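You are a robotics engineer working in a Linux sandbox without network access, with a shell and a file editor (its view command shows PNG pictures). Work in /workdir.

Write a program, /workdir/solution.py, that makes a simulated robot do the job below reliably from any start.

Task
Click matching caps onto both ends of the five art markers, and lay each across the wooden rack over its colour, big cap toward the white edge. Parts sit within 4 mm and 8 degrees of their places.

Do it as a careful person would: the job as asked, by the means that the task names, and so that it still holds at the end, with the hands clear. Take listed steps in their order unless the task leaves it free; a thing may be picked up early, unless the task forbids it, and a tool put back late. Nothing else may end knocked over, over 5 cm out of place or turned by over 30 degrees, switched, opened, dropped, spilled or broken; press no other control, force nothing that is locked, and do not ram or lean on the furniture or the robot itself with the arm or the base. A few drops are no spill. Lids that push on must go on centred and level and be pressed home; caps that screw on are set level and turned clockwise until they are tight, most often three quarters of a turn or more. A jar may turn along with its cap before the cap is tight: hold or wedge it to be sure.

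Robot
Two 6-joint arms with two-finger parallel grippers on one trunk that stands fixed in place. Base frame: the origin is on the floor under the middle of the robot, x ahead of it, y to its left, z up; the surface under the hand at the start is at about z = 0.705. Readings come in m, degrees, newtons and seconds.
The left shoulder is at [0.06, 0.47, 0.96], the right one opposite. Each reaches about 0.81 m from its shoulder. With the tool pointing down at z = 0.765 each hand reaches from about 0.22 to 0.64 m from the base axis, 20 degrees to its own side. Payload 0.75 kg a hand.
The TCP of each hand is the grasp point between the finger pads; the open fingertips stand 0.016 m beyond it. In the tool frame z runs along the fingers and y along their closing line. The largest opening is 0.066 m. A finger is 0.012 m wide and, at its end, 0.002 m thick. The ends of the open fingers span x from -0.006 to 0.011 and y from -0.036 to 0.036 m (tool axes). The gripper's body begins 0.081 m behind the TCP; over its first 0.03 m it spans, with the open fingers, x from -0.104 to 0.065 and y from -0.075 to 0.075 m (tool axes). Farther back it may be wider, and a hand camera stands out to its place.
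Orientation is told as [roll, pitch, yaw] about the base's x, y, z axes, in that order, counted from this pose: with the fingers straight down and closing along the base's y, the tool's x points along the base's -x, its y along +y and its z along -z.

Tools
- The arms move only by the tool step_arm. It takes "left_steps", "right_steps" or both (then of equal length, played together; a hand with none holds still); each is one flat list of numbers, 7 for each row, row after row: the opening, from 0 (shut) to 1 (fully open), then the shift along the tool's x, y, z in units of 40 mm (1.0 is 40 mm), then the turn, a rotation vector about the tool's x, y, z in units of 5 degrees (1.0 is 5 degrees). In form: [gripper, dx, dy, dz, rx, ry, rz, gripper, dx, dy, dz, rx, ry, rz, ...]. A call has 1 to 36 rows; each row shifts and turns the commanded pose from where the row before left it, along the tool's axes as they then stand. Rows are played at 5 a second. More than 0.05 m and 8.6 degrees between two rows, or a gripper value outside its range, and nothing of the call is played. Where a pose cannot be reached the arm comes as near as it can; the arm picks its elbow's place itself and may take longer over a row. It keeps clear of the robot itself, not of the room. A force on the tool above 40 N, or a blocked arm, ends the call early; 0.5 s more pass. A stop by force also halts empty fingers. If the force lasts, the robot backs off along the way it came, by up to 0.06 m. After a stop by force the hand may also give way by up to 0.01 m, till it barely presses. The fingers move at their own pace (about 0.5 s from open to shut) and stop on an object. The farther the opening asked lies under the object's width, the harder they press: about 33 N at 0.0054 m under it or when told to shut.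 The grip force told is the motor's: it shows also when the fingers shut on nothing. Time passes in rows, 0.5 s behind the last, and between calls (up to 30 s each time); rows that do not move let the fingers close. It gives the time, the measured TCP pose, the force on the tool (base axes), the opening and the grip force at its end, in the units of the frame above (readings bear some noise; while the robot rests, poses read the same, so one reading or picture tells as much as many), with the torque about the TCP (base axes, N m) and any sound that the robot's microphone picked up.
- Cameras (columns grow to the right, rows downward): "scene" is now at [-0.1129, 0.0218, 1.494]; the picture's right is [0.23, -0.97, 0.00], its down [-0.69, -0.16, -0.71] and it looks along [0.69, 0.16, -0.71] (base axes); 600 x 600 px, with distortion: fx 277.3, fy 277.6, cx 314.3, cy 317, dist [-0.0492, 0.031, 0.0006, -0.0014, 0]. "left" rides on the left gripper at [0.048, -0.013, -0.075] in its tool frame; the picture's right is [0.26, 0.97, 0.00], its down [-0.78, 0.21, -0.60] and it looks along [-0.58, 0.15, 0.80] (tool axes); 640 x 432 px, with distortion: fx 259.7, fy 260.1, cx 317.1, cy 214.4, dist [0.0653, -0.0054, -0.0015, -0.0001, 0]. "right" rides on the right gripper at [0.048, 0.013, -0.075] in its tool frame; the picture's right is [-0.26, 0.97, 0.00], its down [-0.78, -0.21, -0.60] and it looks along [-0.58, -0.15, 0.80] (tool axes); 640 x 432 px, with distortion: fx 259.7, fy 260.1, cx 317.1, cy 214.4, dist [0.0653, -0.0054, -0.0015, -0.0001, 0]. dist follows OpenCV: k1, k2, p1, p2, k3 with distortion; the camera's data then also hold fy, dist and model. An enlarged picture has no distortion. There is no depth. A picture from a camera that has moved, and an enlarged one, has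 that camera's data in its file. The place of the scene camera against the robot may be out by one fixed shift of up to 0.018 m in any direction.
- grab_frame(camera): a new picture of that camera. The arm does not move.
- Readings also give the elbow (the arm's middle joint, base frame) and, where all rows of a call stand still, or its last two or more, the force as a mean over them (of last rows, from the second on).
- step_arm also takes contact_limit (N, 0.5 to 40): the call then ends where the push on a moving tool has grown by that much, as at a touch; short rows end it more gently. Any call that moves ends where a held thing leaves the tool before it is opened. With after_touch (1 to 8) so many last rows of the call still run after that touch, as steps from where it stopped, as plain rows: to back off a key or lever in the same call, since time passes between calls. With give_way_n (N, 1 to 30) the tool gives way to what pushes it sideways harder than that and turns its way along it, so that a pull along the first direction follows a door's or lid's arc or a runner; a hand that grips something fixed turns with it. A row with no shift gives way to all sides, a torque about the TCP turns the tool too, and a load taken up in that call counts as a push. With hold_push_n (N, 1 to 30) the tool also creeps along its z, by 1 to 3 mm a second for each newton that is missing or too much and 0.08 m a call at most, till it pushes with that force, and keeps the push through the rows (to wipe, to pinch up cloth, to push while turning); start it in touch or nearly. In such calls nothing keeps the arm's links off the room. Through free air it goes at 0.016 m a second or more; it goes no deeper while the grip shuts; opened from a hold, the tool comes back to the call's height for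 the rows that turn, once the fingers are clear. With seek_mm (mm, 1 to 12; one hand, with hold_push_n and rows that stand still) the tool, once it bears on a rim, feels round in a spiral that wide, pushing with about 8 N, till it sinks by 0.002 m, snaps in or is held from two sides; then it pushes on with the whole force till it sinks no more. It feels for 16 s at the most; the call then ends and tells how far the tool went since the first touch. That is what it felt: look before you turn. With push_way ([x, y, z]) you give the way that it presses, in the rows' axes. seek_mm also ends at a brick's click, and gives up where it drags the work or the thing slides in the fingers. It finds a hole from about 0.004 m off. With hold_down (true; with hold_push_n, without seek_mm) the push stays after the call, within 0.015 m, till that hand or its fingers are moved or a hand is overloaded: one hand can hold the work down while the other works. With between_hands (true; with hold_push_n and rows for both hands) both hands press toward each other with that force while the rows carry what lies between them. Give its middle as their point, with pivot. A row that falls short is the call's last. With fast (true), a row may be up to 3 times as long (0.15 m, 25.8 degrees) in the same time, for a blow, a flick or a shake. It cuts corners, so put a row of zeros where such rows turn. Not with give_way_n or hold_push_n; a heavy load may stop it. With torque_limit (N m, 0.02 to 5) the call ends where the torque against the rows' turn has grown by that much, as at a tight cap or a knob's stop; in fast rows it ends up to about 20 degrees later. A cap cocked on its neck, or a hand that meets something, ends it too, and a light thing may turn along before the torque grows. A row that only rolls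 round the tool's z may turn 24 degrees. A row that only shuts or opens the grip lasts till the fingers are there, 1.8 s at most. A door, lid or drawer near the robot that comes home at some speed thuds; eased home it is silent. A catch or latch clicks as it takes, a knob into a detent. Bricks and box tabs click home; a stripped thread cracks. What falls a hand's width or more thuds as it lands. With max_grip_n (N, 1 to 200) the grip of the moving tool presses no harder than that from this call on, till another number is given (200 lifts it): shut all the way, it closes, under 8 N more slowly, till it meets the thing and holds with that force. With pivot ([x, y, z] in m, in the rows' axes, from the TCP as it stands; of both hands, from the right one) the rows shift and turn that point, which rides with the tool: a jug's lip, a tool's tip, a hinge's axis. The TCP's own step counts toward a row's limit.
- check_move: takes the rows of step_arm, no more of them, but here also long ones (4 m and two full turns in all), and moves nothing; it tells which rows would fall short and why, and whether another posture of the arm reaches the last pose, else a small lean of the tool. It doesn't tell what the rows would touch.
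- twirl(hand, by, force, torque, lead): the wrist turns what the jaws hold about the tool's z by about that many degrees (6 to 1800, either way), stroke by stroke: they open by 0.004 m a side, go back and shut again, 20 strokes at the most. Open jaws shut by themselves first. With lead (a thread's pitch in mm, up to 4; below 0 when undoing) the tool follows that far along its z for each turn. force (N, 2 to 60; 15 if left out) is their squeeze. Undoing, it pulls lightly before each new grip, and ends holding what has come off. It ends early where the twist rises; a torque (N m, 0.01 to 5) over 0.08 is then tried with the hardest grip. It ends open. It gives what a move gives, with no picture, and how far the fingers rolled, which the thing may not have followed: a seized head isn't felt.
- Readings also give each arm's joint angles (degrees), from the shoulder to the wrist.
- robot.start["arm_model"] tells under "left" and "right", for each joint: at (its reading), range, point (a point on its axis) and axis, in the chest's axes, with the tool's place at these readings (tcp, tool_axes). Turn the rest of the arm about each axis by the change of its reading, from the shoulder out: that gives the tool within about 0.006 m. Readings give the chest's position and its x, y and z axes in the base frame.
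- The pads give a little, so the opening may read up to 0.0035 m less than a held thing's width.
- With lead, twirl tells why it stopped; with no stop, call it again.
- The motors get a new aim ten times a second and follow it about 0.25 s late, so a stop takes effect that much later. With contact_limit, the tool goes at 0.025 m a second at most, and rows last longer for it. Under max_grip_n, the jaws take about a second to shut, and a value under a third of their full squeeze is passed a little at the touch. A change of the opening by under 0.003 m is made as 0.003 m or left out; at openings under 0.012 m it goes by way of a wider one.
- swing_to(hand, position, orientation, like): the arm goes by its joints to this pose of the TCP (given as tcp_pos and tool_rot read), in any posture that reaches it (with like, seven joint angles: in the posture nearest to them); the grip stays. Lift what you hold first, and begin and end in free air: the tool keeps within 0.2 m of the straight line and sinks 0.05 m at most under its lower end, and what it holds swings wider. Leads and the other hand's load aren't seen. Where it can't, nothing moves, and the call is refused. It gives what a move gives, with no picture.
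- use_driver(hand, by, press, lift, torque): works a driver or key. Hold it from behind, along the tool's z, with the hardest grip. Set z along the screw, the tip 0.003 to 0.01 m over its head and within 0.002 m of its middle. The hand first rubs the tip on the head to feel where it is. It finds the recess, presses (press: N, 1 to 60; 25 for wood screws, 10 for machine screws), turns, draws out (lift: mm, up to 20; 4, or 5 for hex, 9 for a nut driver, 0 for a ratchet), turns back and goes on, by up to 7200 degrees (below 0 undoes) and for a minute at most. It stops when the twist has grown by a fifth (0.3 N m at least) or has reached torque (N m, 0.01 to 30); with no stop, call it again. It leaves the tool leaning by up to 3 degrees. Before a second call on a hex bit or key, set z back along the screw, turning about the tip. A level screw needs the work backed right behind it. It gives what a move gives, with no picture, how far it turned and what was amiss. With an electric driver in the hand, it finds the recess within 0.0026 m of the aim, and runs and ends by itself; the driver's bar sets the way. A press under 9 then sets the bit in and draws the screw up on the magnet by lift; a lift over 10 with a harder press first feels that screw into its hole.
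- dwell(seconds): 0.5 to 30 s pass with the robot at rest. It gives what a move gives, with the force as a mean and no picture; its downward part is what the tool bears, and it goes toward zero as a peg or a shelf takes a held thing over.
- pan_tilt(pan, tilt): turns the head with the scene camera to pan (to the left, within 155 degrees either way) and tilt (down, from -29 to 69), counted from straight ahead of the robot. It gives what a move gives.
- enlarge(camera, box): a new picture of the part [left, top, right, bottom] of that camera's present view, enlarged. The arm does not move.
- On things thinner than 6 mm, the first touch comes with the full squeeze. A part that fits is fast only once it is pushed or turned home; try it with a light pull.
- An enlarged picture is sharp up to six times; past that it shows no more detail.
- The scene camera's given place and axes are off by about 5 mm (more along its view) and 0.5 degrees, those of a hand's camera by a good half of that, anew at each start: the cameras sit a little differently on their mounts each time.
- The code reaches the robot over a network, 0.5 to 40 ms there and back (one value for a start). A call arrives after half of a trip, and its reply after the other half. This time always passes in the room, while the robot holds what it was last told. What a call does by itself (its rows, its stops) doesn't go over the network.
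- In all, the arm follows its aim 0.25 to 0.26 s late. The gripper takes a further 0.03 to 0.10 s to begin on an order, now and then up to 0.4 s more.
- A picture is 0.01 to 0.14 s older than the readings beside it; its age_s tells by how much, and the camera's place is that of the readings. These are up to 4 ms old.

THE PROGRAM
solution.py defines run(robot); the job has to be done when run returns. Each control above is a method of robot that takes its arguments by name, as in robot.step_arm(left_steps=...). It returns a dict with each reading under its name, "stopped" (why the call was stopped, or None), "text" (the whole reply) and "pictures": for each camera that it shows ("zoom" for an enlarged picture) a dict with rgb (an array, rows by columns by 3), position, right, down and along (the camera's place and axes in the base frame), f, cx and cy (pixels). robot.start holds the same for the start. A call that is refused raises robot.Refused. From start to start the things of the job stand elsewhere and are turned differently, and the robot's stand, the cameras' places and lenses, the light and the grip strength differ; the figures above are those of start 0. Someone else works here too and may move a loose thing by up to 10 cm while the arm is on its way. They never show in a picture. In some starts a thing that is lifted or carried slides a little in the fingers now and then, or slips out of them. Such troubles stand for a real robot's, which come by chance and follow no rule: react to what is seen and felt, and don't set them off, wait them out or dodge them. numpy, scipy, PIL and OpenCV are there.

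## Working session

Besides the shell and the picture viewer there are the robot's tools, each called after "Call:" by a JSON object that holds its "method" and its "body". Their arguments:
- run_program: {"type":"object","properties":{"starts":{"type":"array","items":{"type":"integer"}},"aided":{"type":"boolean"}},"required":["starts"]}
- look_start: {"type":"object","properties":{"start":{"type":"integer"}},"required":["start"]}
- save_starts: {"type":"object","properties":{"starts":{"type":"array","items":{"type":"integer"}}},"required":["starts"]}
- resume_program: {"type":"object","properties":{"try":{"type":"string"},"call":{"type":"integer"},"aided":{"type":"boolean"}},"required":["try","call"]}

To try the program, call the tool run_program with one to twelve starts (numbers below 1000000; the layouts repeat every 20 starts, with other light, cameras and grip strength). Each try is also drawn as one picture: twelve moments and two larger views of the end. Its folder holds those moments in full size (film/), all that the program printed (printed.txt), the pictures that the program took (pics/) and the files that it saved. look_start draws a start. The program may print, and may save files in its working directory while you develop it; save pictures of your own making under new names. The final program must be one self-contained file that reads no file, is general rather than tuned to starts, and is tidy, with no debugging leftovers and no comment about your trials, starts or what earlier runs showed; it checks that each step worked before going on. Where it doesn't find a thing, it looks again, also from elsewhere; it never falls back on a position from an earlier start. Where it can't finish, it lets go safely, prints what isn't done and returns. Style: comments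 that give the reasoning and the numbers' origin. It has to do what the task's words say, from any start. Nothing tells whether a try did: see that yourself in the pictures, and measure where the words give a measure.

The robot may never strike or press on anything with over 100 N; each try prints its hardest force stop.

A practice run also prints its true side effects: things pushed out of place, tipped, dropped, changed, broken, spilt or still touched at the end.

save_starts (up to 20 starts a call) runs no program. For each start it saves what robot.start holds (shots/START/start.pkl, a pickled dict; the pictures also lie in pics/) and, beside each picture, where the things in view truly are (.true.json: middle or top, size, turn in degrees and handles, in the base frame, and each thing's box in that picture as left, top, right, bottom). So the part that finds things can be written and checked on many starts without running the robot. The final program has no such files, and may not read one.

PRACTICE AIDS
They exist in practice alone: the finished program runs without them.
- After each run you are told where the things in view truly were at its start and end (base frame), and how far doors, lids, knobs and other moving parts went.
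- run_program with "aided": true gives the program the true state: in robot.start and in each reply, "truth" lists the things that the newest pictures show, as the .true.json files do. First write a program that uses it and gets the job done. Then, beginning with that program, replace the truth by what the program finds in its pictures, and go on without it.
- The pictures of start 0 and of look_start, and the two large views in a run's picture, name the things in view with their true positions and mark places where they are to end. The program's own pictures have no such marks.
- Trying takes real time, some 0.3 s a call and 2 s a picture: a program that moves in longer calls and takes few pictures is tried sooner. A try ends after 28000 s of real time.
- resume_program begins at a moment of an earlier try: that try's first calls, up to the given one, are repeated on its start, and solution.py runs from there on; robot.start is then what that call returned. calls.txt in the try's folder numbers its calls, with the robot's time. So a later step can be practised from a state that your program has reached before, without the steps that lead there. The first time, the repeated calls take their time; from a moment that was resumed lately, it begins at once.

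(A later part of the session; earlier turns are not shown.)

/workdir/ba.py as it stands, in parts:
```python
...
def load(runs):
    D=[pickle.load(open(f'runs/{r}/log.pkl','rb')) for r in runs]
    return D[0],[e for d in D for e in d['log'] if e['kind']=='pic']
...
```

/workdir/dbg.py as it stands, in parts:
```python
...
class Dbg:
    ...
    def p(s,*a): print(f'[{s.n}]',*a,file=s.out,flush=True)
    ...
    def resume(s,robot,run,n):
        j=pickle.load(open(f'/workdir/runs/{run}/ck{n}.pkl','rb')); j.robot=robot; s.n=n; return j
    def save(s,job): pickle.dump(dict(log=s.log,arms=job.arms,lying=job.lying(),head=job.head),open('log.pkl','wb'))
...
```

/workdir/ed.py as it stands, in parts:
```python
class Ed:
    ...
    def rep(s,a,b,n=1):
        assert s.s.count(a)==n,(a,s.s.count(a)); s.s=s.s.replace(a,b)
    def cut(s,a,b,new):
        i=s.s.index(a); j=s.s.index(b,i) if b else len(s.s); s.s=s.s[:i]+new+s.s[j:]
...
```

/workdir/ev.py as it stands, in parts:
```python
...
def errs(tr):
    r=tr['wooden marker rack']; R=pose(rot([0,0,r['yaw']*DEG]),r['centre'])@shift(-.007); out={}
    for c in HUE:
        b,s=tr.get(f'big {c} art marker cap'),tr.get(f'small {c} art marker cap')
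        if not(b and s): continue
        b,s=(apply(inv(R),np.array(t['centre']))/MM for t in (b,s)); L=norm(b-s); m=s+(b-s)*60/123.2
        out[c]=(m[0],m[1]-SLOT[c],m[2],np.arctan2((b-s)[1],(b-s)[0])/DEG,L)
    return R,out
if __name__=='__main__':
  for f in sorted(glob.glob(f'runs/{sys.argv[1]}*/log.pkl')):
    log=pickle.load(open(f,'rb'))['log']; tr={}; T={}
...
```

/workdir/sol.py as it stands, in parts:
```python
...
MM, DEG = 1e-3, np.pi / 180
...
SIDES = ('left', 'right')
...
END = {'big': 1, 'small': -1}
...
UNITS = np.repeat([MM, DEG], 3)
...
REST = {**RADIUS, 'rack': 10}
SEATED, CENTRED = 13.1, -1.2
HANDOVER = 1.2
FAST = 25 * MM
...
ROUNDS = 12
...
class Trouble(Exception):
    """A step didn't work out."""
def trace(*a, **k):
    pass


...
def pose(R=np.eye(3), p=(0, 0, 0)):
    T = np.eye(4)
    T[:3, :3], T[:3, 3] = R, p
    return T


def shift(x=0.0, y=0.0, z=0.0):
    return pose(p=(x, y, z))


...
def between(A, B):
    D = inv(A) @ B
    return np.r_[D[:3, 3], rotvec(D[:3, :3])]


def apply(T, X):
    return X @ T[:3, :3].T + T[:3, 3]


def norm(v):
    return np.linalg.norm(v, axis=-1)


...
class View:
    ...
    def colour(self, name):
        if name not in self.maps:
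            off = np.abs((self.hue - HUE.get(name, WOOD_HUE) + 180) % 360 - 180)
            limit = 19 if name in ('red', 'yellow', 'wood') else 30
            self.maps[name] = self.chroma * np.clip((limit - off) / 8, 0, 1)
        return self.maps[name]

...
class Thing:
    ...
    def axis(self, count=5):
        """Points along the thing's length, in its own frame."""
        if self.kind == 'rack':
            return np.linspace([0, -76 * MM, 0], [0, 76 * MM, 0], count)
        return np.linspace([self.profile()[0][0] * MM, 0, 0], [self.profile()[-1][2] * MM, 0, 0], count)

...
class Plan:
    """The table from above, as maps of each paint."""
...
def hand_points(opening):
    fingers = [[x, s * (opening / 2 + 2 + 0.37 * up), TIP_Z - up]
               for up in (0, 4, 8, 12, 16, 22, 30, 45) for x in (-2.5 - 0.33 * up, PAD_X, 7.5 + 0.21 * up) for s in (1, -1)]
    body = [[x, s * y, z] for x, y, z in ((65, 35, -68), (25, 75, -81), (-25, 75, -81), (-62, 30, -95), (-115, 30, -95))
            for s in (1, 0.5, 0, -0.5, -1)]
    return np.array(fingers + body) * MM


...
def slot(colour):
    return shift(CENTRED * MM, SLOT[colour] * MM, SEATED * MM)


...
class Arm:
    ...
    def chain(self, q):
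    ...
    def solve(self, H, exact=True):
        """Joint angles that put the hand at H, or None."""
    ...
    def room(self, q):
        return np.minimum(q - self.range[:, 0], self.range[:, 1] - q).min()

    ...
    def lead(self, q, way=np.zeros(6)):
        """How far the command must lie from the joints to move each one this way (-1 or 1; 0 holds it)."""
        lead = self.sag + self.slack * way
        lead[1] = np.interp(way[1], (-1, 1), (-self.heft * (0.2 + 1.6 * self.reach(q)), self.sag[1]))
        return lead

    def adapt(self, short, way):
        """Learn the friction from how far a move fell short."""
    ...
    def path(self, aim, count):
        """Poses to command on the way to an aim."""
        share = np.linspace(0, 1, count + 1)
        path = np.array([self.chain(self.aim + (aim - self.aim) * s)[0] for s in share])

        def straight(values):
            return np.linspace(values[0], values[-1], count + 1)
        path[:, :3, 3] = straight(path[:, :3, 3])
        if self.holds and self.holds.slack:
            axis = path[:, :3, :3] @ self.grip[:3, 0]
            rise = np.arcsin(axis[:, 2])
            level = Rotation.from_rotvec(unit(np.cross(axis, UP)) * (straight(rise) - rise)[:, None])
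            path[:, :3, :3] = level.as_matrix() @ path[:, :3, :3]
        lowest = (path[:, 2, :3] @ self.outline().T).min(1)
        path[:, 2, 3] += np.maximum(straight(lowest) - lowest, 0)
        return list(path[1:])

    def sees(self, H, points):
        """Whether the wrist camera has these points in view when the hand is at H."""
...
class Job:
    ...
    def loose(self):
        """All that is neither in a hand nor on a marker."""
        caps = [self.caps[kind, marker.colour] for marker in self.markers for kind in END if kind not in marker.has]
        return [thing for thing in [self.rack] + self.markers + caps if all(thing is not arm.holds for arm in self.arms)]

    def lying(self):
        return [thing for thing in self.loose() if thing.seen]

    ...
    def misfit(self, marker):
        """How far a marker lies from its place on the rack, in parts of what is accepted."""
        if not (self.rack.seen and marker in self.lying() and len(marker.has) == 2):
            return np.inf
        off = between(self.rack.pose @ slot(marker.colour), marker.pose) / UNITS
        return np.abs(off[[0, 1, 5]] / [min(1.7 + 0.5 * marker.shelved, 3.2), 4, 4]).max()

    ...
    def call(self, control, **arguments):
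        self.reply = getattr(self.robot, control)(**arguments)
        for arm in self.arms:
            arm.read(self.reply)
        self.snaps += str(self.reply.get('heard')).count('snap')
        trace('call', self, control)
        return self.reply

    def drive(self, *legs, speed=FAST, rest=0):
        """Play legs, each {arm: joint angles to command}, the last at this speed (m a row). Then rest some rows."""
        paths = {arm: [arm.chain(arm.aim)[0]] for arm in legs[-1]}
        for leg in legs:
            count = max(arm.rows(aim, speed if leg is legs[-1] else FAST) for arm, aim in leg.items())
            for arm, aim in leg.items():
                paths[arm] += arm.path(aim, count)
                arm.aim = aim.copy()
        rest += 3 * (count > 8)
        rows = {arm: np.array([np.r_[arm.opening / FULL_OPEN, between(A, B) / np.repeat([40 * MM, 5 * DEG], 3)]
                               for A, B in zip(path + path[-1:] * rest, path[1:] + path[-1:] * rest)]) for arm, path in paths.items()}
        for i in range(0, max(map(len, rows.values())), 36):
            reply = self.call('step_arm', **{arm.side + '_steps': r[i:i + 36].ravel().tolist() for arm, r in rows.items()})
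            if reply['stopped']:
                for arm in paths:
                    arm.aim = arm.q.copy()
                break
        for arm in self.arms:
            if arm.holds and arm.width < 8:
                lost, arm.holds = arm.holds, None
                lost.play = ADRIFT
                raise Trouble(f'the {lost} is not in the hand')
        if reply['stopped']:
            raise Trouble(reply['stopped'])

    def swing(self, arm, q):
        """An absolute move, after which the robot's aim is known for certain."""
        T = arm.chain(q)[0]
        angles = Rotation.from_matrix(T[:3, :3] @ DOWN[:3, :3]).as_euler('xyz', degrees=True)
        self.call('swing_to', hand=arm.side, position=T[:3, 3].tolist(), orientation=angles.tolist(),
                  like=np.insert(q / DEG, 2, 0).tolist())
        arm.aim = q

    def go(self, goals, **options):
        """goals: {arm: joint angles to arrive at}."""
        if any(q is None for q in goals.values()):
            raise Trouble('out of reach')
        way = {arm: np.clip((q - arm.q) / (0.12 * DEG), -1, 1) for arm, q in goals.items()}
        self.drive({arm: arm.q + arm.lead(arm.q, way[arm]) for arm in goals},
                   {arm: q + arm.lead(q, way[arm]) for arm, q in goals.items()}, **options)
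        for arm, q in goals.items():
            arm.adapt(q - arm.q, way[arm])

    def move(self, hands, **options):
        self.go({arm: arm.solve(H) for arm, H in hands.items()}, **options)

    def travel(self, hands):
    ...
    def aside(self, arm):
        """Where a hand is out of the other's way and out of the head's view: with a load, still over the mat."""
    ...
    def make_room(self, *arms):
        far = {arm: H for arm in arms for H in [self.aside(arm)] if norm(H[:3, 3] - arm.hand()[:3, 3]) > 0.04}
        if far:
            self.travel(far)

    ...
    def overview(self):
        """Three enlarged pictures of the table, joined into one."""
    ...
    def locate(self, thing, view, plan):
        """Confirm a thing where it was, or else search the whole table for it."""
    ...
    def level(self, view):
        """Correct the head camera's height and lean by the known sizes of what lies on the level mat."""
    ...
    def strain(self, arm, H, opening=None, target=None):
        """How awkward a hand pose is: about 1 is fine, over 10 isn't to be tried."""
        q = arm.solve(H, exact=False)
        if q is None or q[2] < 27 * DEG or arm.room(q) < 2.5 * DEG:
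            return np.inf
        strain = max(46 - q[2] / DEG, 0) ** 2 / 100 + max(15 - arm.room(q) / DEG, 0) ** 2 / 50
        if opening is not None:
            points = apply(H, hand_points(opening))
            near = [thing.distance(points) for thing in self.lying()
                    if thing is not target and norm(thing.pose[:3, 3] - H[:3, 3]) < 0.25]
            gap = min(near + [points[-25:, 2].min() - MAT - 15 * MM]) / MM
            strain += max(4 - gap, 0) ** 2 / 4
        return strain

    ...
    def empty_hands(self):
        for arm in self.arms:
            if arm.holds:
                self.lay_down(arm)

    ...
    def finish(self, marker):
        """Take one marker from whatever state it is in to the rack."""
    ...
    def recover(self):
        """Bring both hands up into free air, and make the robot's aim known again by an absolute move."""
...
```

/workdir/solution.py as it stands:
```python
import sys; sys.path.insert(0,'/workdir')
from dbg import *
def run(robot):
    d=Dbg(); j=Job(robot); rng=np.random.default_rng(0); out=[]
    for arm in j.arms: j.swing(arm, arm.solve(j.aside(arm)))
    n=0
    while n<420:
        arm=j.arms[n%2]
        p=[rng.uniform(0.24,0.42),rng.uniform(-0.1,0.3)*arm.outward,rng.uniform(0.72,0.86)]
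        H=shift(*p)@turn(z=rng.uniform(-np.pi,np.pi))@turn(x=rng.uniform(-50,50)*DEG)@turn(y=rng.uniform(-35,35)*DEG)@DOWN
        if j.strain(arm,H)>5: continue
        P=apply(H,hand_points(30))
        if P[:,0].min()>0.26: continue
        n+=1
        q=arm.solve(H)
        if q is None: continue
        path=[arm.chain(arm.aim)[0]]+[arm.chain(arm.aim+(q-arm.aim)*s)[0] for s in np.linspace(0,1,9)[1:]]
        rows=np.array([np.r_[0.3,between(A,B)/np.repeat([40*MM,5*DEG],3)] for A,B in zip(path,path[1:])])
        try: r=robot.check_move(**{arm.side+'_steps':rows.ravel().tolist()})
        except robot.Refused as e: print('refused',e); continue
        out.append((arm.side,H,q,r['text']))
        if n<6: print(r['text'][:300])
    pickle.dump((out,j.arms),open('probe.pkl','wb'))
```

```bash
cd /workdir && for r in 3 11 13; do echo start $r; awk '/ shelve /{c=12} c>0{print; c--}' runs/023_start$r/out.txt | grep -E "shelve|settle|sight|obs" | sed -e 's/  */ /g' -e 's/\[ /[/g' | cut -c1-200; done | head -90
```

```text
start 3
[134] shelve left 0.0 0.0
[138] obs left [-0.56 1.49 -0.39 -0.06 -0.26 0.52] <purple marker> [0.41 0.15 -0.37 0.69 -0.22] l94/153 hits 461 782
[138] sight rack 0.67 [-0.5 -0.18 -0.84 0.11 0.51 0.03]
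[141] settle left 2 [-0.46 -0.43 -0.14] [-0.47 0.11 0.2 ]
[142] settle left 1 [0.04 -0.11 0.64] [-0.18 -0.11 0.09]
[259] shelve left 0.0 0.0
[263] obs left [-0.09 0.28 0.56 -0.28 -0.32 0.22] <blue marker> [0.7 0.06 -0.52 2.24 -0.22] l88/154 hits 405 788
[263] sight rack 0.54 [-0.38 -0.52 -0.73 1.15 0.4 -0.03]
[265] settle left 1 [0.38 -1.12 1.05] [0.46 0.06 -0.13]
[268] settle left 3 [-0.12 -0.86 0.28] [-0.76 -0.09 0.28]
[384] shelve left 0.0 0.0
[388] obs left [-0.46 0.08 0.27 -0.36 -0.18 0.13] <green marker> [0.43 0.04 -0.51 2.33 -0.12] l63/153 hits 440 911
[388] sight rack 0.48 [-0.12 -0.26 0.27 1.32 0.16 -0.3 ]
[390] settle left 1 [0.45 1.32 -0.19] [-0.1 0.2 0.05]
[391] settle left 1 [-0.51 -0.94 0.67] [-1.03 -0.06 0.16]
[509] shelve left 0.0 0.0
[513] obs left [-0.47 0.02 -0.01 -0.23 -0.18 -0.01] <yellow marker> [0.86 -0.08 -0.87 2.67 -0.1 ] l57/152 hits 358 847
[513] sight rack 0.48 [0.32 0.23 0.63 2.23 -0.09 -0.09]
[515] settle left 1 [0.45 0.39 0.73] [0.19 -0.27 0.06]
[517] settle left 2 [0.7 -0.06 -0.21] [-0.77 0.31 0.04]
[635] shelve left 0.0 0.0
[639] obs left [-0.26 0.06 0.48 -0.37 -0.31 0.11] <red marker> [0.93 -0.02 -0.57 3.41 -0.2 ] l64/153 hits 389 951
[639] sight rack 0.51 [0. 0.97 1.53 0.5 -0.03 -0.06]
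[642] settle left 2 [0.2 -0.13 0.72] [-0.02 -0.09 -0.09]
[644] settle left 2 [-0.67 0.06 0.25] [-1.4 0.28 0.03]
start 11
[134] shelve right 0.0 0.0
[139] obs right [-3.41 -1.42 0.2 -0.41 -0.38 -0.19] <red marker> [-0.96 -0.18 0.08 2.29 0.41] r60/97 hits 267 716
[139] sight rack 0.7 [0.23 1.41 2.22 0.72 -0.35 -0.41]
[141] obs right [-0.33 -0.95 -0.98 -0.13 0.1 -0.16] <red marker> [-0.2 -0.08 0.34 -0.46 -0.12] r71/97 hits 241 975
[143] settle right 1 [-0.09 0.22 0.27] [0.71 -0.01 -0.21]
[144] settle right 1 [0.27 0.64 0.79] [-0.17 -0.04 -0.1 ]
[164] shelve right 0.0 0.0
[167] obs right [-0.48 0.05 -0.33 -0. 0.09 0.01] <red marker> [0.15 0.02 -0.5 0.31 0. ] r101/147 hits 362 801
[167] sight rack 0.64 [0.45 0.27 -0.36 -0.48 -0.07 0.4 ]
[169] settle right 1 [0.19 0.48 0.27] [-0.12 0.05 0.23]
[170] settle right 1 [-0.14 -0.09 -1.17] [-0.5 -0.02 -0.1 ]
[287] shelve right 0.15779225238174652 -5.0
[291] obs right [-2.12 1.38 -2.33 -0.17 0.33 -0.23] <yellow marker> [-0.49 -0.08 0.18 2.11 0.25] r64/90 hits 366 712
[291] sight rack 0.62 [0.78 -0.52 -0.79 -1.19 0.26 0.11]
[293] obs right [-0.19 0.24 2.06 0.21 -0.11 -0.13] <yellow marker> [-0.15 -0.16 0.33 -0.34 -0.03] r65/90 hits 291 451
[295] settle right 1 [0.45 -0.3 1.67] [-0.19 0.01 0.07]
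[297] settle right 2 [0.43 -0.02 -0.77] [-0.5 0.03 -0.04]
[415] shelve right 1.1159819105428683 -10.0
[419] obs right [-1.75 0.5 -0.67 -0.04 0.24 -0.08] <green marker> [-0.16 -0.16 0.17 0.62 -0.03] r51/91 hits 424 674
[419] sight rack 0.65 [0.21 -0.12 -0.78 -0.39 0.07 0.54]
[421] obs right [0.42 -0.46 2.26 -0.23 0.09 -0.03] <green marker> [0.13 -0.03 -0.16 0.32 0.15] r48/91 hits 246 370
[423] settle right 1 [-0.4 0.38 -0.67] [-0.26 -0.14 0.25]
[424] settle right 1 [-0.42 0.47 0.77] [0.14 -0.13 0.25]
[545] shelve left 2.5594276103865123 0.0
[550] obs left [-1.82 -1.23 1.81 -0.24 0.25 -0.15] <blue marker> [0.5 -0.15 -0.89 1.76 -0.32] l70/157 hits 361 665
[550] sight rack 0.34 [-0.25 -0.34 -0.79 -0.59 0.13 0.13]
[557] settle left 5 [2.11 1.08 0.87] [-0.22 -0.22 -0.05]
[561] settle left 3 [0.32 -0.19 0.14] [-0.08 -0.61 -0.05]
start 13
[131] shelve right 0.4037611524047303 -5.0
[136] obs right [-1.11 -0.35 -0.05 0.3 0.35 0.14] <red marker> [-0.71 -0.32 0.45 0.73 0.27] r60/100 hits 408 922
[136] sight rack 0.66 [-0.23 0.35 -0.67 -0.26 -0.43 0.16]
[138] obs right [0.42 -0.07 0.09 0.25 0.12 0.03] <red marker> [-0.04 -0.13 -0.1 1.73 0.25] r70/100 hits 317 623
[140] settle right 1 [0.95 -0.41 -1.22] [0.02 -0.02 0.16]
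[144] settle right 3 [0.53 0.91 -0.42] [-0.04 0.38 0.03]
[274] shelve right 0.3076563254287516 -5.0
[280] obs right [-0.98 0.1 1.03 0.42 0.23 0.17] <yellow marker> [-0.81 -0.42 0.57 0.71 0.55] r71/102 hits 482 880
[280] sight rack 0.67 [0.77 1.75 1.05 -0.29 -0.04 0.16]
[282] obs right [0.29 -0.15 0.63 0.01 0.09 -0.09] <yellow marker> [-0.16 -0.06 0.13 1.98 0.42] r77/102 hits 298 577
[284] settle right 1 [0.41 -0.09 0.6 ] [-0.07 -0.16 0.14]
[286] settle right 2 [0.18 -0.39 0.11] [0.14 0.3 -0.36]
[306] shelve right 0.10415993808407749 0.0
[309] obs right [-0.13 0.37 -0.44 0.19 0.08 0.15] <red marker> [-0.12 -0.01 0.2 1.6 0.08] r69/101 hits 506 968
[309] sight rack 0.76 [0.69 1.9 2.32 0.7 0.01 0. ]
[311] obs right [0.24 -0.97 1.08 -0.1 -0.07 -0.13] <red marker> [0.03 -0.04 -0.12 -0.49 0.15] r67/101 hits 402 681
[313] settle right 1 [-0.94 0.49 -0.01] [0.27 0.7 -0.01]
[314] settle right 1 [0.89 0.67 0.02] [-0.09 0.21 0.07]
[439] shelve left 1.1339023647763482 10.0
[444] obs left [2.13 2.54 1.52 -0.09 -0.28 -0.2 ] <green marker> [0.33 -0.04 -0.37 0.83 0. ] l131/168 hits 575 1118
[444] sight rack 0.6 [-0.1 0.75 -1.59 -0.27 -0.13 -0.05]
[448] settle left 3 [-0.11 0.55 -0.07] [-0.74 0.1 0.14]
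[449] settle left 1 [0.1 0.69 0.35] [0.04 0.03 -0.15]
[572] shelve left 0.5010447844161605 10.0
[577] obs left [-0.5 -1.55 -0.02 0.05 0.14 -0.17] <blue marker> [-0.45 -0.03 1.37 -2.4 0.18] l127/155 hits 481 945
[577] sight rack 0.68 [-0.5 0.42 -1.05 -0.12 0.4 0.21]
[580] settle left 2 [-0.31 -1.36 -0.71] [0.2 -0.1 0.25]
[582] settle left 2 [0.53 0.76 0.47] [0.28 -0.15 0.1 ]
[704] shelve left 0.005762809711746927 0.0
[709] obs left [1.04 0.83 -0.09 -0.4 -0.04 -0.05] <purple marker> [0.49 -0.01 -0.49 0.9 -0.08] l121/166 hits 481 1010
[709] sight rack 0.37 [0.29 0.26 0.53 0. -0.21 -0.1 ]
[715] settle left 5 [-0.78 -0.44 0.65] [0.08 -0.28 -0.12]
[716] settle left 1 [-0.39 -0.28 0.28] [-0.35 0.05 0.25]
```

```bash
cd /workdir && cat pc.py; python3 pc.py 023_start11 m.png 2 1.0 550f 421f 291f 167f
```

```text
# pc.py run out cols scale n... : montage of the pictures taken at these calls
import sys,pickle,glob,cv2,numpy as np
run,out,cols,sc=sys.argv[1],sys.argv[2],int(sys.argv[3]),float(sys.argv[4])
calls=[l.split() for l in open(f'runs/{run}/calls.txt')]
pn=[int(c[0]) for c in calls if c[3] in('enlarge','grab_frame')]
F=sorted(glob.glob(f'runs/{run}/pics/*.png'),key=lambda f:int(f.split('/')[-1].split('_')[0]))
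F=[f for f in F if not f.split('/')[-1].startswith('000')]
def files():
    return dict(zip(pn,F[len(F)-len(pn):]))
if __name__=='__main__':
    M=files(); ims=[]
    for a in sys.argv[5:]:
        n=max(k for k in M if k<=int(a.rstrip('f')))
        im=cv2.imread(f'runs/{run}/fits/{n:03d}.jpg') if a.endswith('f') else cv2.imread(M[n])
        s=sc*432/im.shape[0]; im=cv2.resize(im,None,fx=s,fy=s,interpolation=cv2.INTER_AREA if s<1 else cv2.INTER_CUBIC); cv2.putText(im,str(n),(4,16),0,.55,(0,255,255),2); ims.append(im)
    w=max(i.shape[1] for i in ims); h=max(i.shape[0] for i in ims); R=-(-len(ims)//cols); o=np.zeros((R*h,cols*w,3),np.uint8)
    for k,i in enumerate(ims): o[k//cols*h:k//cols*h+i.shape[0],k%cols*w:k%cols*w+i.shape[1]]=i
    cv2.imwrite(out,o); print(len(F),len(pn))
245 245
```

View /workdir/m.png

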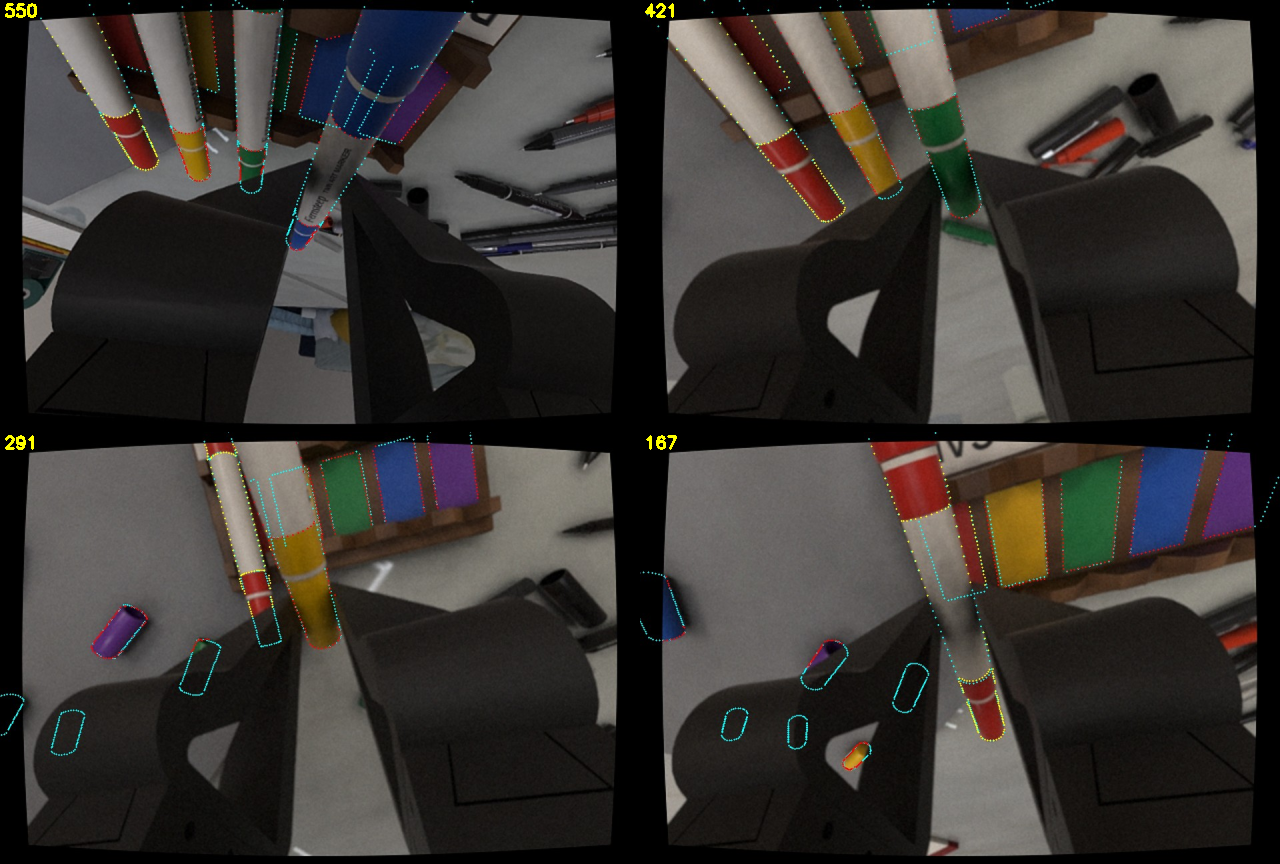

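```bash
cd /workdir && cat > sv.py <<'E'
import sys
from ev import *
for f in sorted(glob.glob(f'runs/{sys.argv[1]}*/log.pkl')):
    log=pickle.load(open(f,'rb'))['log']; tr={}; T={}
    for e in log:
        if e['kind']=='pic' and e['truth']: tr={**tr,**{t['name']:t for t in e['truth']}}; T[e['n']]=tr
    print(f)
    for n in sorted(int(g.split('/ck')[-1][:-4]) for g in glob.glob(f.replace('log.pkl','ck*.pkl'))):
        j=pickle.load(open(f.replace('log.pkl',f'ck{n}.pkl'),'rb')); _,e=errs(T[max(k for k in T if k<=n)])
        o=[(m.colour[0],round((between(j.rack.pose@slot(m.colour),m.pose)/UNITS)[0]+CENTRED,1),round(e[m.colour][0],1)) for m in j.markers if j.misfit(m)<4]
        if o and n<800: print(n,'rack z',round(j.rack.pose[2,3]/MM,1),' '.join(f'{c} {a:+.1f}/{b:+.1f}' for c,a,b in o))
E
python3 sv.py 023
```

```text
runs/023_start11/log.pkl
154 rack z 724.0 r +1.2/+0.2
180 rack z 724.0 r -2.2/-2.7
307 rack z 724.0 r -2.7/-2.7 y -1.2/-1.1
434 rack z 724.0 r -2.8/-2.7 y -1.4/-1.1 g -1.2/-1.7
570 rack z 724.0 r -2.9/-2.7 y -1.1/-1.1 g -1.0/-1.7 b -2.6/-4.3
runs/023_start13/log.pkl
154 rack z 724.0 r -2.9/-1.9
296 rack z 724.0 r -3.6/-1.9 y -1.5/-0.7
324 rack z 724.0 r -0.2/+0.5 y -1.2/-0.7
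459 rack z 724.0 r +0.7/+0.5 y -0.6/-0.7 g -0.9/-0.6
592 rack z 724.0 r +0.9/+0.5 y -0.5/-0.7 g -0.9/-0.6 b -1.5/-1.9
726 rack z 724.0 r +0.6/+0.5 y -0.7/-0.7 g -0.6/-0.6 b -1.0/-1.9 p +0.4/-0.7
runs/023_start3/log.pkl
152 rack z 724.0 p -1.6/-1.8
278 rack z 724.0 b -2.0/-2.2 p -1.7/-2.3
400 rack z 724.0 g -1.6/-1.7 b -1.6/-1.8 p -1.2/-1.8
526 rack z 724.0 y -0.7/-1.1 g -1.6/-1.7 b -1.6/-1.8 p -1.3/-1.8
653 rack z 724.0 r -2.5/-2.8 y -0.7/-1.1 g -1.7/-1.7 b -1.6/-1.8 p -1.2/-1.8
```

```bash
cd /workdir && python3 - <<'E'
from dbg import *
for f in sorted(glob.glob('runs/023*/log.pkl')+glob.glob('runs/018*/log.pkl')):
    L=pickle.load(open(f,'rb')); A={a.side:a for a in L['arms']}; o=[]; g=[]
    for e in L['log']:
        if e['kind']!='call' or ('023_start11' in f and e['n']>595): continue
        for s in SIDES:
            d=(e['aim'][s]-e['q'][s])/DEG
            D=between(A[s].chain(e['aim'][s])[0],A[s].chain(e['q'][s])[0])
            if np.abs(d[3:]).max()>7 and norm(D[3:])<4*DEG: o.append((e['n'],s[0],d[3:].round().tolist(),round(e['q'][s][4]/DEG)))
            P=apply(A[s].chain(e['q'][s])[0],hand_points(30)); g.append(norm(np.maximum(P[:,[0,2]]-[.145,.8],0)).min())
    print(f,len(o),o[:6],'min trunk gap',round(min(g)/MM))
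E
```

```text
runs/018_start1/log.pkl 4 [(1, 'l', [0.0, 29.0, 62.0], 68), (2, 'r', [-0.0, 16.0, 34.0], 68), (300, 'l', [2.0, 6.0, -16.0], 61), (325, 'l', [4.0, 7.0, -21.0], 59)] min trunk gap 45
runs/018_start11/log.pkl 3 [(1, 'l', [0.0, 26.0, 56.0], 68), (2, 'r', [-0.0, 16.0, 38.0], 68), (728, 'r', [-0.0, 2.0, -12.0], 62)] min trunk gap 35
runs/018_start12/log.pkl 4 [(1, 'l', [-0.0, 28.0, 68.0], 68), (2, 'r', [-0.0, 19.0, 47.0], 68), (280, 'l', [1.0, 2.0, -9.0], 62), (375, 'l', [0.0, 1.0, -8.0], 63)] min trunk gap 42
runs/018_start13/log.pkl 2 [(1, 'l', [0.0, 15.0, 49.0], 68), (2, 'r', [-0.0, 18.0, 58.0], 68)] min trunk gap 42
runs/018_start15/log.pkl 2 [(1, 'l', [-0.0, 10.0, 50.0], 68), (2, 'r', [0.0, 6.0, 48.0], 68)] min trunk gap 57
runs/018_start17/log.pkl 2 [(1, 'l', [-0.0, 27.0, 64.0], 68), (2, 'r', [0.0, 8.0, 11.0], 68)] min trunk gap 35
runs/018_start3/log.pkl 2 [(1, 'l', [0.0, 21.0, 30.0], 68), (2, 'r', [-0.0, 6.0, -27.0], 68)] min trunk gap 56
runs/018_start5/log.pkl 2 [(1, 'l', [-0.0, 22.0, 59.0], 68), (2, 'r', [0.0, 9.0, 45.0], 68)] min trunk gap 51
runs/018_start6/log.pkl 2 [(1, 'l', [-0.0, 17.0, 54.0], 68), (2, 'r', [-0.0, 9.0, 45.0], 68)] min trunk gap 45
runs/018_start9/log.pkl 2 [(1, 'l', [-0.0, 23.0, 59.0], 68), (2, 'r', [0.0, 11.0, 43.0], 68)] min trunk gap 36
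runs/023_start11/log.pkl 3 [(1, 'l', [0.0, 26.0, 56.0], 68), (2, 'r', [-0.0, 16.0, 38.0], 68), (430, 'r', [1.0, 3.0, -8.0], 62)] min trunk gap 37
runs/023_start13/log.pkl 2 [(1, 'l', [0.0, 15.0, 49.0], 68), (2, 'r', [-0.0, 18.0, 58.0], 68)] min trunk gap 35
runs/023_start3/log.pkl 2 [(1, 'l', [0.0, 21.0, 30.0], 68), (2, 'r', [-0.0, 6.0, -27.0], 68)] min trunk gap 45
```

```bash
cd /workdir && cat > pb.py <<'E'
from dbg import *
from scipy.optimize import minimize
out,arms=pickle.load(open('runs/024_start11/probe.pkl','rb'))
bad=['body' in t for s,H,q,t in out]; Hs=[H for s,H,q,t in out]
L=pickle.load(open('runs/023_start11/log.pkl','rb')); e=[e for e in L['log'] if e['n']==597][0]; A=L['arms'][0]
Hs+=[A.chain(e['aim']['left'])[0]]; bad+=[False]
Hs+=[A.chain(e['q']['left']+np.array([.2,0,.3,0,0,0])*DEG)[0]@shift()]; bad+=[False]
bad=np.array(bad); Hs=np.array(Hs)
def pts(p):
    a,b,c,d,r,w=p
    body=[(65+a,35,-68),(25,75+b,-81),(-25,75+b,-81),(-62,30,-95),(-115+c,30,-95),(-115+c,30,-95-d),(r,r*.7,-170),(-r,r*.7,-170),(25,75+b,-81-w),(-25,75+b,-81-w)]
    return np.array([[x,s*y,z] for x,y,z in body for s in(1,.5,0,-.5,-1)])*MM
def gap(p):
    P=np.einsum('nij,kj->nki',Hs[:,:3,:3],pts(p[2:]))+Hs[:,None,:3,3]
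    D=P[...,[0,2]]-p[:2]*MM; ins=D.max(-1)
    return np.where(ins<0,ins,norm(np.maximum(D,0))).min(-1)/MM
def loss(p): 
    g=gap(p)-p0m; return np.logaddexp(0,np.where(bad,g,-g)/2).sum()+1e-3*np.sum((p[2:]-[0,0,0,20,35,10])**2)
for p0m in (0,10,20,30):
    r=minimize(loss,[170-p0m,840-p0m,0,0,0,20,35,10],method='Powell'); g=gap(r.x)
    print(p0m,round(r.fun,1),r.x.round(),'bad max',np.sort(g[bad])[-4:].round(),'ok min',np.sort(g[~bad])[:6].round(),g[-2:].round())
E
python3 pb.py
```

```text
0 12.7 [162. 839.  -4.  13.  -4.  30.  55.  22.] bad max [-1. -0.  0.  1.] ok min [-2. -0.  1.  1.  1.  2.] [8. 3.]
10 12.1 [156. 831.  -8.   9.  -1.  29.  54.  21.] bad max [ 9. 10. 10. 11.] ok min [ 7. 10. 11. 11. 12. 12.] [18. 13.]
20 10.5 [150. 822. -12.   7.   2.  26.  53.  16.] bad max [19. 19. 19. 20.] ok min [18. 19. 20. 21. 21. 22.] [29. 23.]
30 10.0 [140. 813. -10.   9.   1.  24.  53.  13.] bad max [28. 28. 29. 30.] ok min [28. 29. 30. 32. 32. 33.] [41. 33.]
```

```bash
cd /workdir && cat ed.py && cp sol.py old/sol_023.py && cat > e3.py <<'E'
from ed import Ed
e=Ed()
e.rep('''SEATED, CENTRED = 13.1, -1.2
''','''SEATED, CENTRED = 13.1, -1.0
TRUNK, TRUNK_GAP = np.array([0.15, 0.822]), 42 * MM
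BODY = MM * np.array([[x, s * y, z] for s in (1, 0.5, 0, -0.5, -1) for x, y, z in (
    (65, 35, -68), (25, 80, -81), (-25, 80, -81), (-62, 30, -95), (-115, 30, -95), (-115, 30, -120), (53, 37, -170), (-53, 37, -170))])
''')
e.rep('''    body = [[x, s * y, z] for x, y, z in ((65, 35, -68), (25, 75, -81), (-25, 75, -81), (-62, 30, -95), (-115, 30, -95))
            for s in (1, 0.5, 0, -0.5, -1)]
    return np.array(fingers + body) * MM
''','''    return np.vstack([np.array(fingers) * MM, BODY])


def trunk_gap(T):
    """How far the gripper's body is from the robot's own trunk when the tool reads as T."""
    return norm(np.maximum(apply(T, BODY)[:, [0, 2]] - TRUNK, 0)).min()
''')
e.rep('''        path[:, 2, 3] += np.maximum(straight(lowest) - lowest, 0)
''','''        path[:, 2, 3] += np.maximum(straight(lowest) - lowest, 0)
        gaps = np.minimum([trunk_gap(T) for T in path], TRUNK_GAP)
        path[:, :3, 3] += np.outer(np.maximum(straight(gaps) - gaps, 0), [1, 0, 1])
''')
e.rep('''[min(1.7 + 0.5 * marker.shelved, 3.2), 4, 4]''','''[min(1.6 + 0.4 * marker.shelved, 2.8), 4, 4]''')
e.rep('''            if reply['stopped']:
                for arm in paths:
                    arm.aim = arm.q.copy()
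                break
''','''            stop = reply['stopped'] or '; '.join(key for key in reply if 'out of reach' in key)
            if stop:
                for arm in paths:
                    arm.aim = arm.q + arm.lead(arm.q) * (not reply['stopped'])
                break
''')
e.rep('''        if reply['stopped']:
            raise Trouble(reply['stopped'])
''','''        if stop:
            raise Trouble(stop)
''')
e.rep('''        for arm, q in goals.items():
            arm.adapt(q - arm.q, way[arm])
''','''        for arm, q in goals.items():
            arm.adapt(q - arm.q, way[arm])
            if norm(between(arm.tcp, arm.chain(q)[0]) / UNITS / np.repeat([35, 20], 3)) > 1:
                arm.aim = arm.q + arm.lead(arm.q)
                raise Trouble(f'the {arm.side} hand has not arrived')
''')
e.rep('''        strain = max(46 - q[2] / DEG, 0) ** 2 / 100 + max(15 - arm.room(q) / DEG, 0) ** 2 / 50
''','''        strain = (max(46 - q[2] / DEG, 0) ** 2 / 100 + max(15 - arm.room(q) / DEG, 0) ** 2 / 50
                  + max((TRUNK_GAP - trunk_gap(arm.chain(q)[0])) / MM, 0) ** 2 / 25)
''')
e.rep('points[-25:, 2].min()','points[-len(BODY):, 2].min()')
e.save()
E
python3 e3.py && python3 - <<'E'
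from dbg import *
# how far do hands lag at the end of go()-like calls?  (aim - lead vs tcp)
for f in sorted(glob.glob('runs/023*/log.pkl')):
    L=pickle.load(open(f,'rb')); A={a.side:a for a in L['arms']}; o=[]
    log=L['log']
    for e,nx in zip(log,log[1:]):
        if e['kind']!='call' or ('023_start11' in f and e['n']>595) or e['n']<3: continue
        for s in SIDES:
            if nx['kind']=='call' and np.allclose(nx['aim'][s],e['aim'][s]): continue
            D=between(A[s].chain(e['aim'][s])[0],A[s].chain(e['q'][s])[0])
            o.append((round(norm(D[3:])/DEG),round(norm(D[:3])/MM),e['n'],s[0]))
    print(f,sorted(o)[-6:])
E
```

```text
class Ed:
    def __init__(s,f='sol.py'): s.f=f; s.s=open(f).read()
    def rep(s,a,b,n=1):
        assert s.s.count(a)==n,(a,s.s.count(a)); s.s=s.s.replace(a,b)
    def cut(s,a,b,new):
        i=s.s.index(a); j=s.s.index(b,i) if b else len(s.s); s.s=s.s[:i]+new+s.s[j:]
    def save(s): open(s.f,'w').write(s.s)
runs/023_start11/log.pkl [(6, 46, 409, 'l'), (6, 47, 75, 'l'), (6, 47, 127, 'l'), (6, 49, 127, 'r'), (6, 50, 128, 'l'), (6, 52, 128, 'r')]
runs/023_start13/log.pkl [(6, 44, 648, 'l'), (6, 45, 514, 'r'), (6, 46, 513, 'l'), (6, 46, 649, 'l'), (6, 47, 649, 'r'), (6, 48, 514, 'l')]
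runs/023_start3/log.pkl [(5, 42, 455, 'l'), (5, 42, 503, 'l'), (5, 44, 206, 'l'), (5, 45, 456, 'l'), (5, 46, 207, 'l'), (6, 48, 208, 'l')]
```

```bash
cd /workdir && cat > e4.py <<'E'
from ed import Ed
e=Ed()
e.cut('    def survey(self):','        for thing in self.loose():\n            if thing.kind == \'marker\' and thing.colour in self.rack.has','''    def first_look(self):
        """Find the parts, and by them correct the head camera's pose and mark out the mat."""
        for pan, tilt in ((0, 53), (8, 50), (-8, 56)):
            self.call('pan_tilt', pan=pan, tilt=tilt)
            view = self.overview()
            self.head = view.pose
            plan = Plan(view, self.head)
            for thing in self.loose():
                self.locate(thing, view, plan)
            if len(self.lying()) > 8:
                self.level(view)
                parts = np.vstack([apply(thing.pose, thing.axis(2)) for thing in self.lying() if thing is not self.rack])
                self.mat = parts.min(0), parts.max(0)
                return
        raise Trouble('the markers and caps cannot be made out')

    def survey(self):
        self.make_room(*self.arms)
        view = self.overview()
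        plan = Plan(view, self.head)
''')
e.cut('        if self.mat is None and len(self.lying()) > 8:','\n    def locate','')
e.cut('    def todo(self):','    def urgency','''    def todo(self):
        return [marker for marker in self.markers if self.misfit(marker) > 1]

    def begin(self):
        for arm in self.arms:
            self.swing(arm, arm.solve(self.aside(arm)))
        self.first_look()

    def work(self):
        shaken = False
        for _ in range(6 * ROUNDS):
            try:
                if shaken:
                    self.recover()
                shaken = False
                self.survey()
                trace('checkpoint', self)
                todo = [marker for marker in self.todo() if marker.rounds < ROUNDS]
                if todo:
                    marker = max(todo, key=self.urgency)
                    marker.rounds += 1
                    self.finish(marker)
                elif self.left.holds or self.right.holds:
                    self.empty_hands()
                else:
                    return
            except (Trouble, self.robot.Refused) as trouble:
                print(f'{trouble}: looking again')
                shaken = True

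    def report(self):
        for marker in self.markers:
            faults = [f'its {kind} cap is not on' for kind in END if kind not in marker.has]
            faults += [f'its {kind} cap was not heard to click' for kind in marker.slack]
            faults += ['it is not in its place on the rack'] * (marker in self.todo())
            print(f'{marker}: ' + ('not done: ' + ', '.join(faults) if faults else 'done'))

''')
e.cut('def run(robot):',None,'''def run(robot):
    job = Job(robot)
    try:
        job.begin()
        job.work()
    except (Trouble, robot.Refused) as trouble:
        print(trouble)
    job.report()
''')
e.save()
E
python3 e4.py && cat > stub.py <<'E'
import sys; sys.path.insert(0,'/workdir')
from dbg import *
def run(robot):
    d=Dbg(); j=Job(robot)
    try:
        j.begin(); j.work(); print('todo',[str(m) for m in j.todo()],[(str(m),m.slack) for m in j.markers if m.slack])
    finally: d.save(j)
E
cp stub.py solution.py && python3 -c "import sol" && grep -n "def survey" -A16 sol.py && df -h /workdir | tail -1 && du -sh runs
```

```text
853:    def survey(self):
854-        self.make_room(*self.arms)
855-        view = self.overview()
856-        plan = Plan(view, self.head)
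857-        for thing in self.loose():
858-            if thing.kind == 'marker' and thing.colour in self.rack.has:
859-                thing.pose = self.rack.pose @ slot(thing.colour)
860-            self.locate(thing, view, plan)
861-            gone = {kind for kind in thing.slack if thing.seen and not thing.wears(kind, view, self.head)}
862-            thing.has, thing.slack = thing.has - gone, thing.slack - gone
863-        if self.rack.seen:
864-            self.rack.has = {marker.colour for marker in self.markers if self.misfit(marker) < 4}
865-
866-    def locate(self, thing, view, plan):
867-        """Confirm a thing where it was, or else search the whole table for it."""
868-        eye, found = self.camera(view.camera), []
869-        others = [other for other in self.lying() if other is not thing and (thing.kind in END or other.kind == thing.kind)]
/dev/vda        252G  4.8G   77G   6% /
2.7G	runs
```

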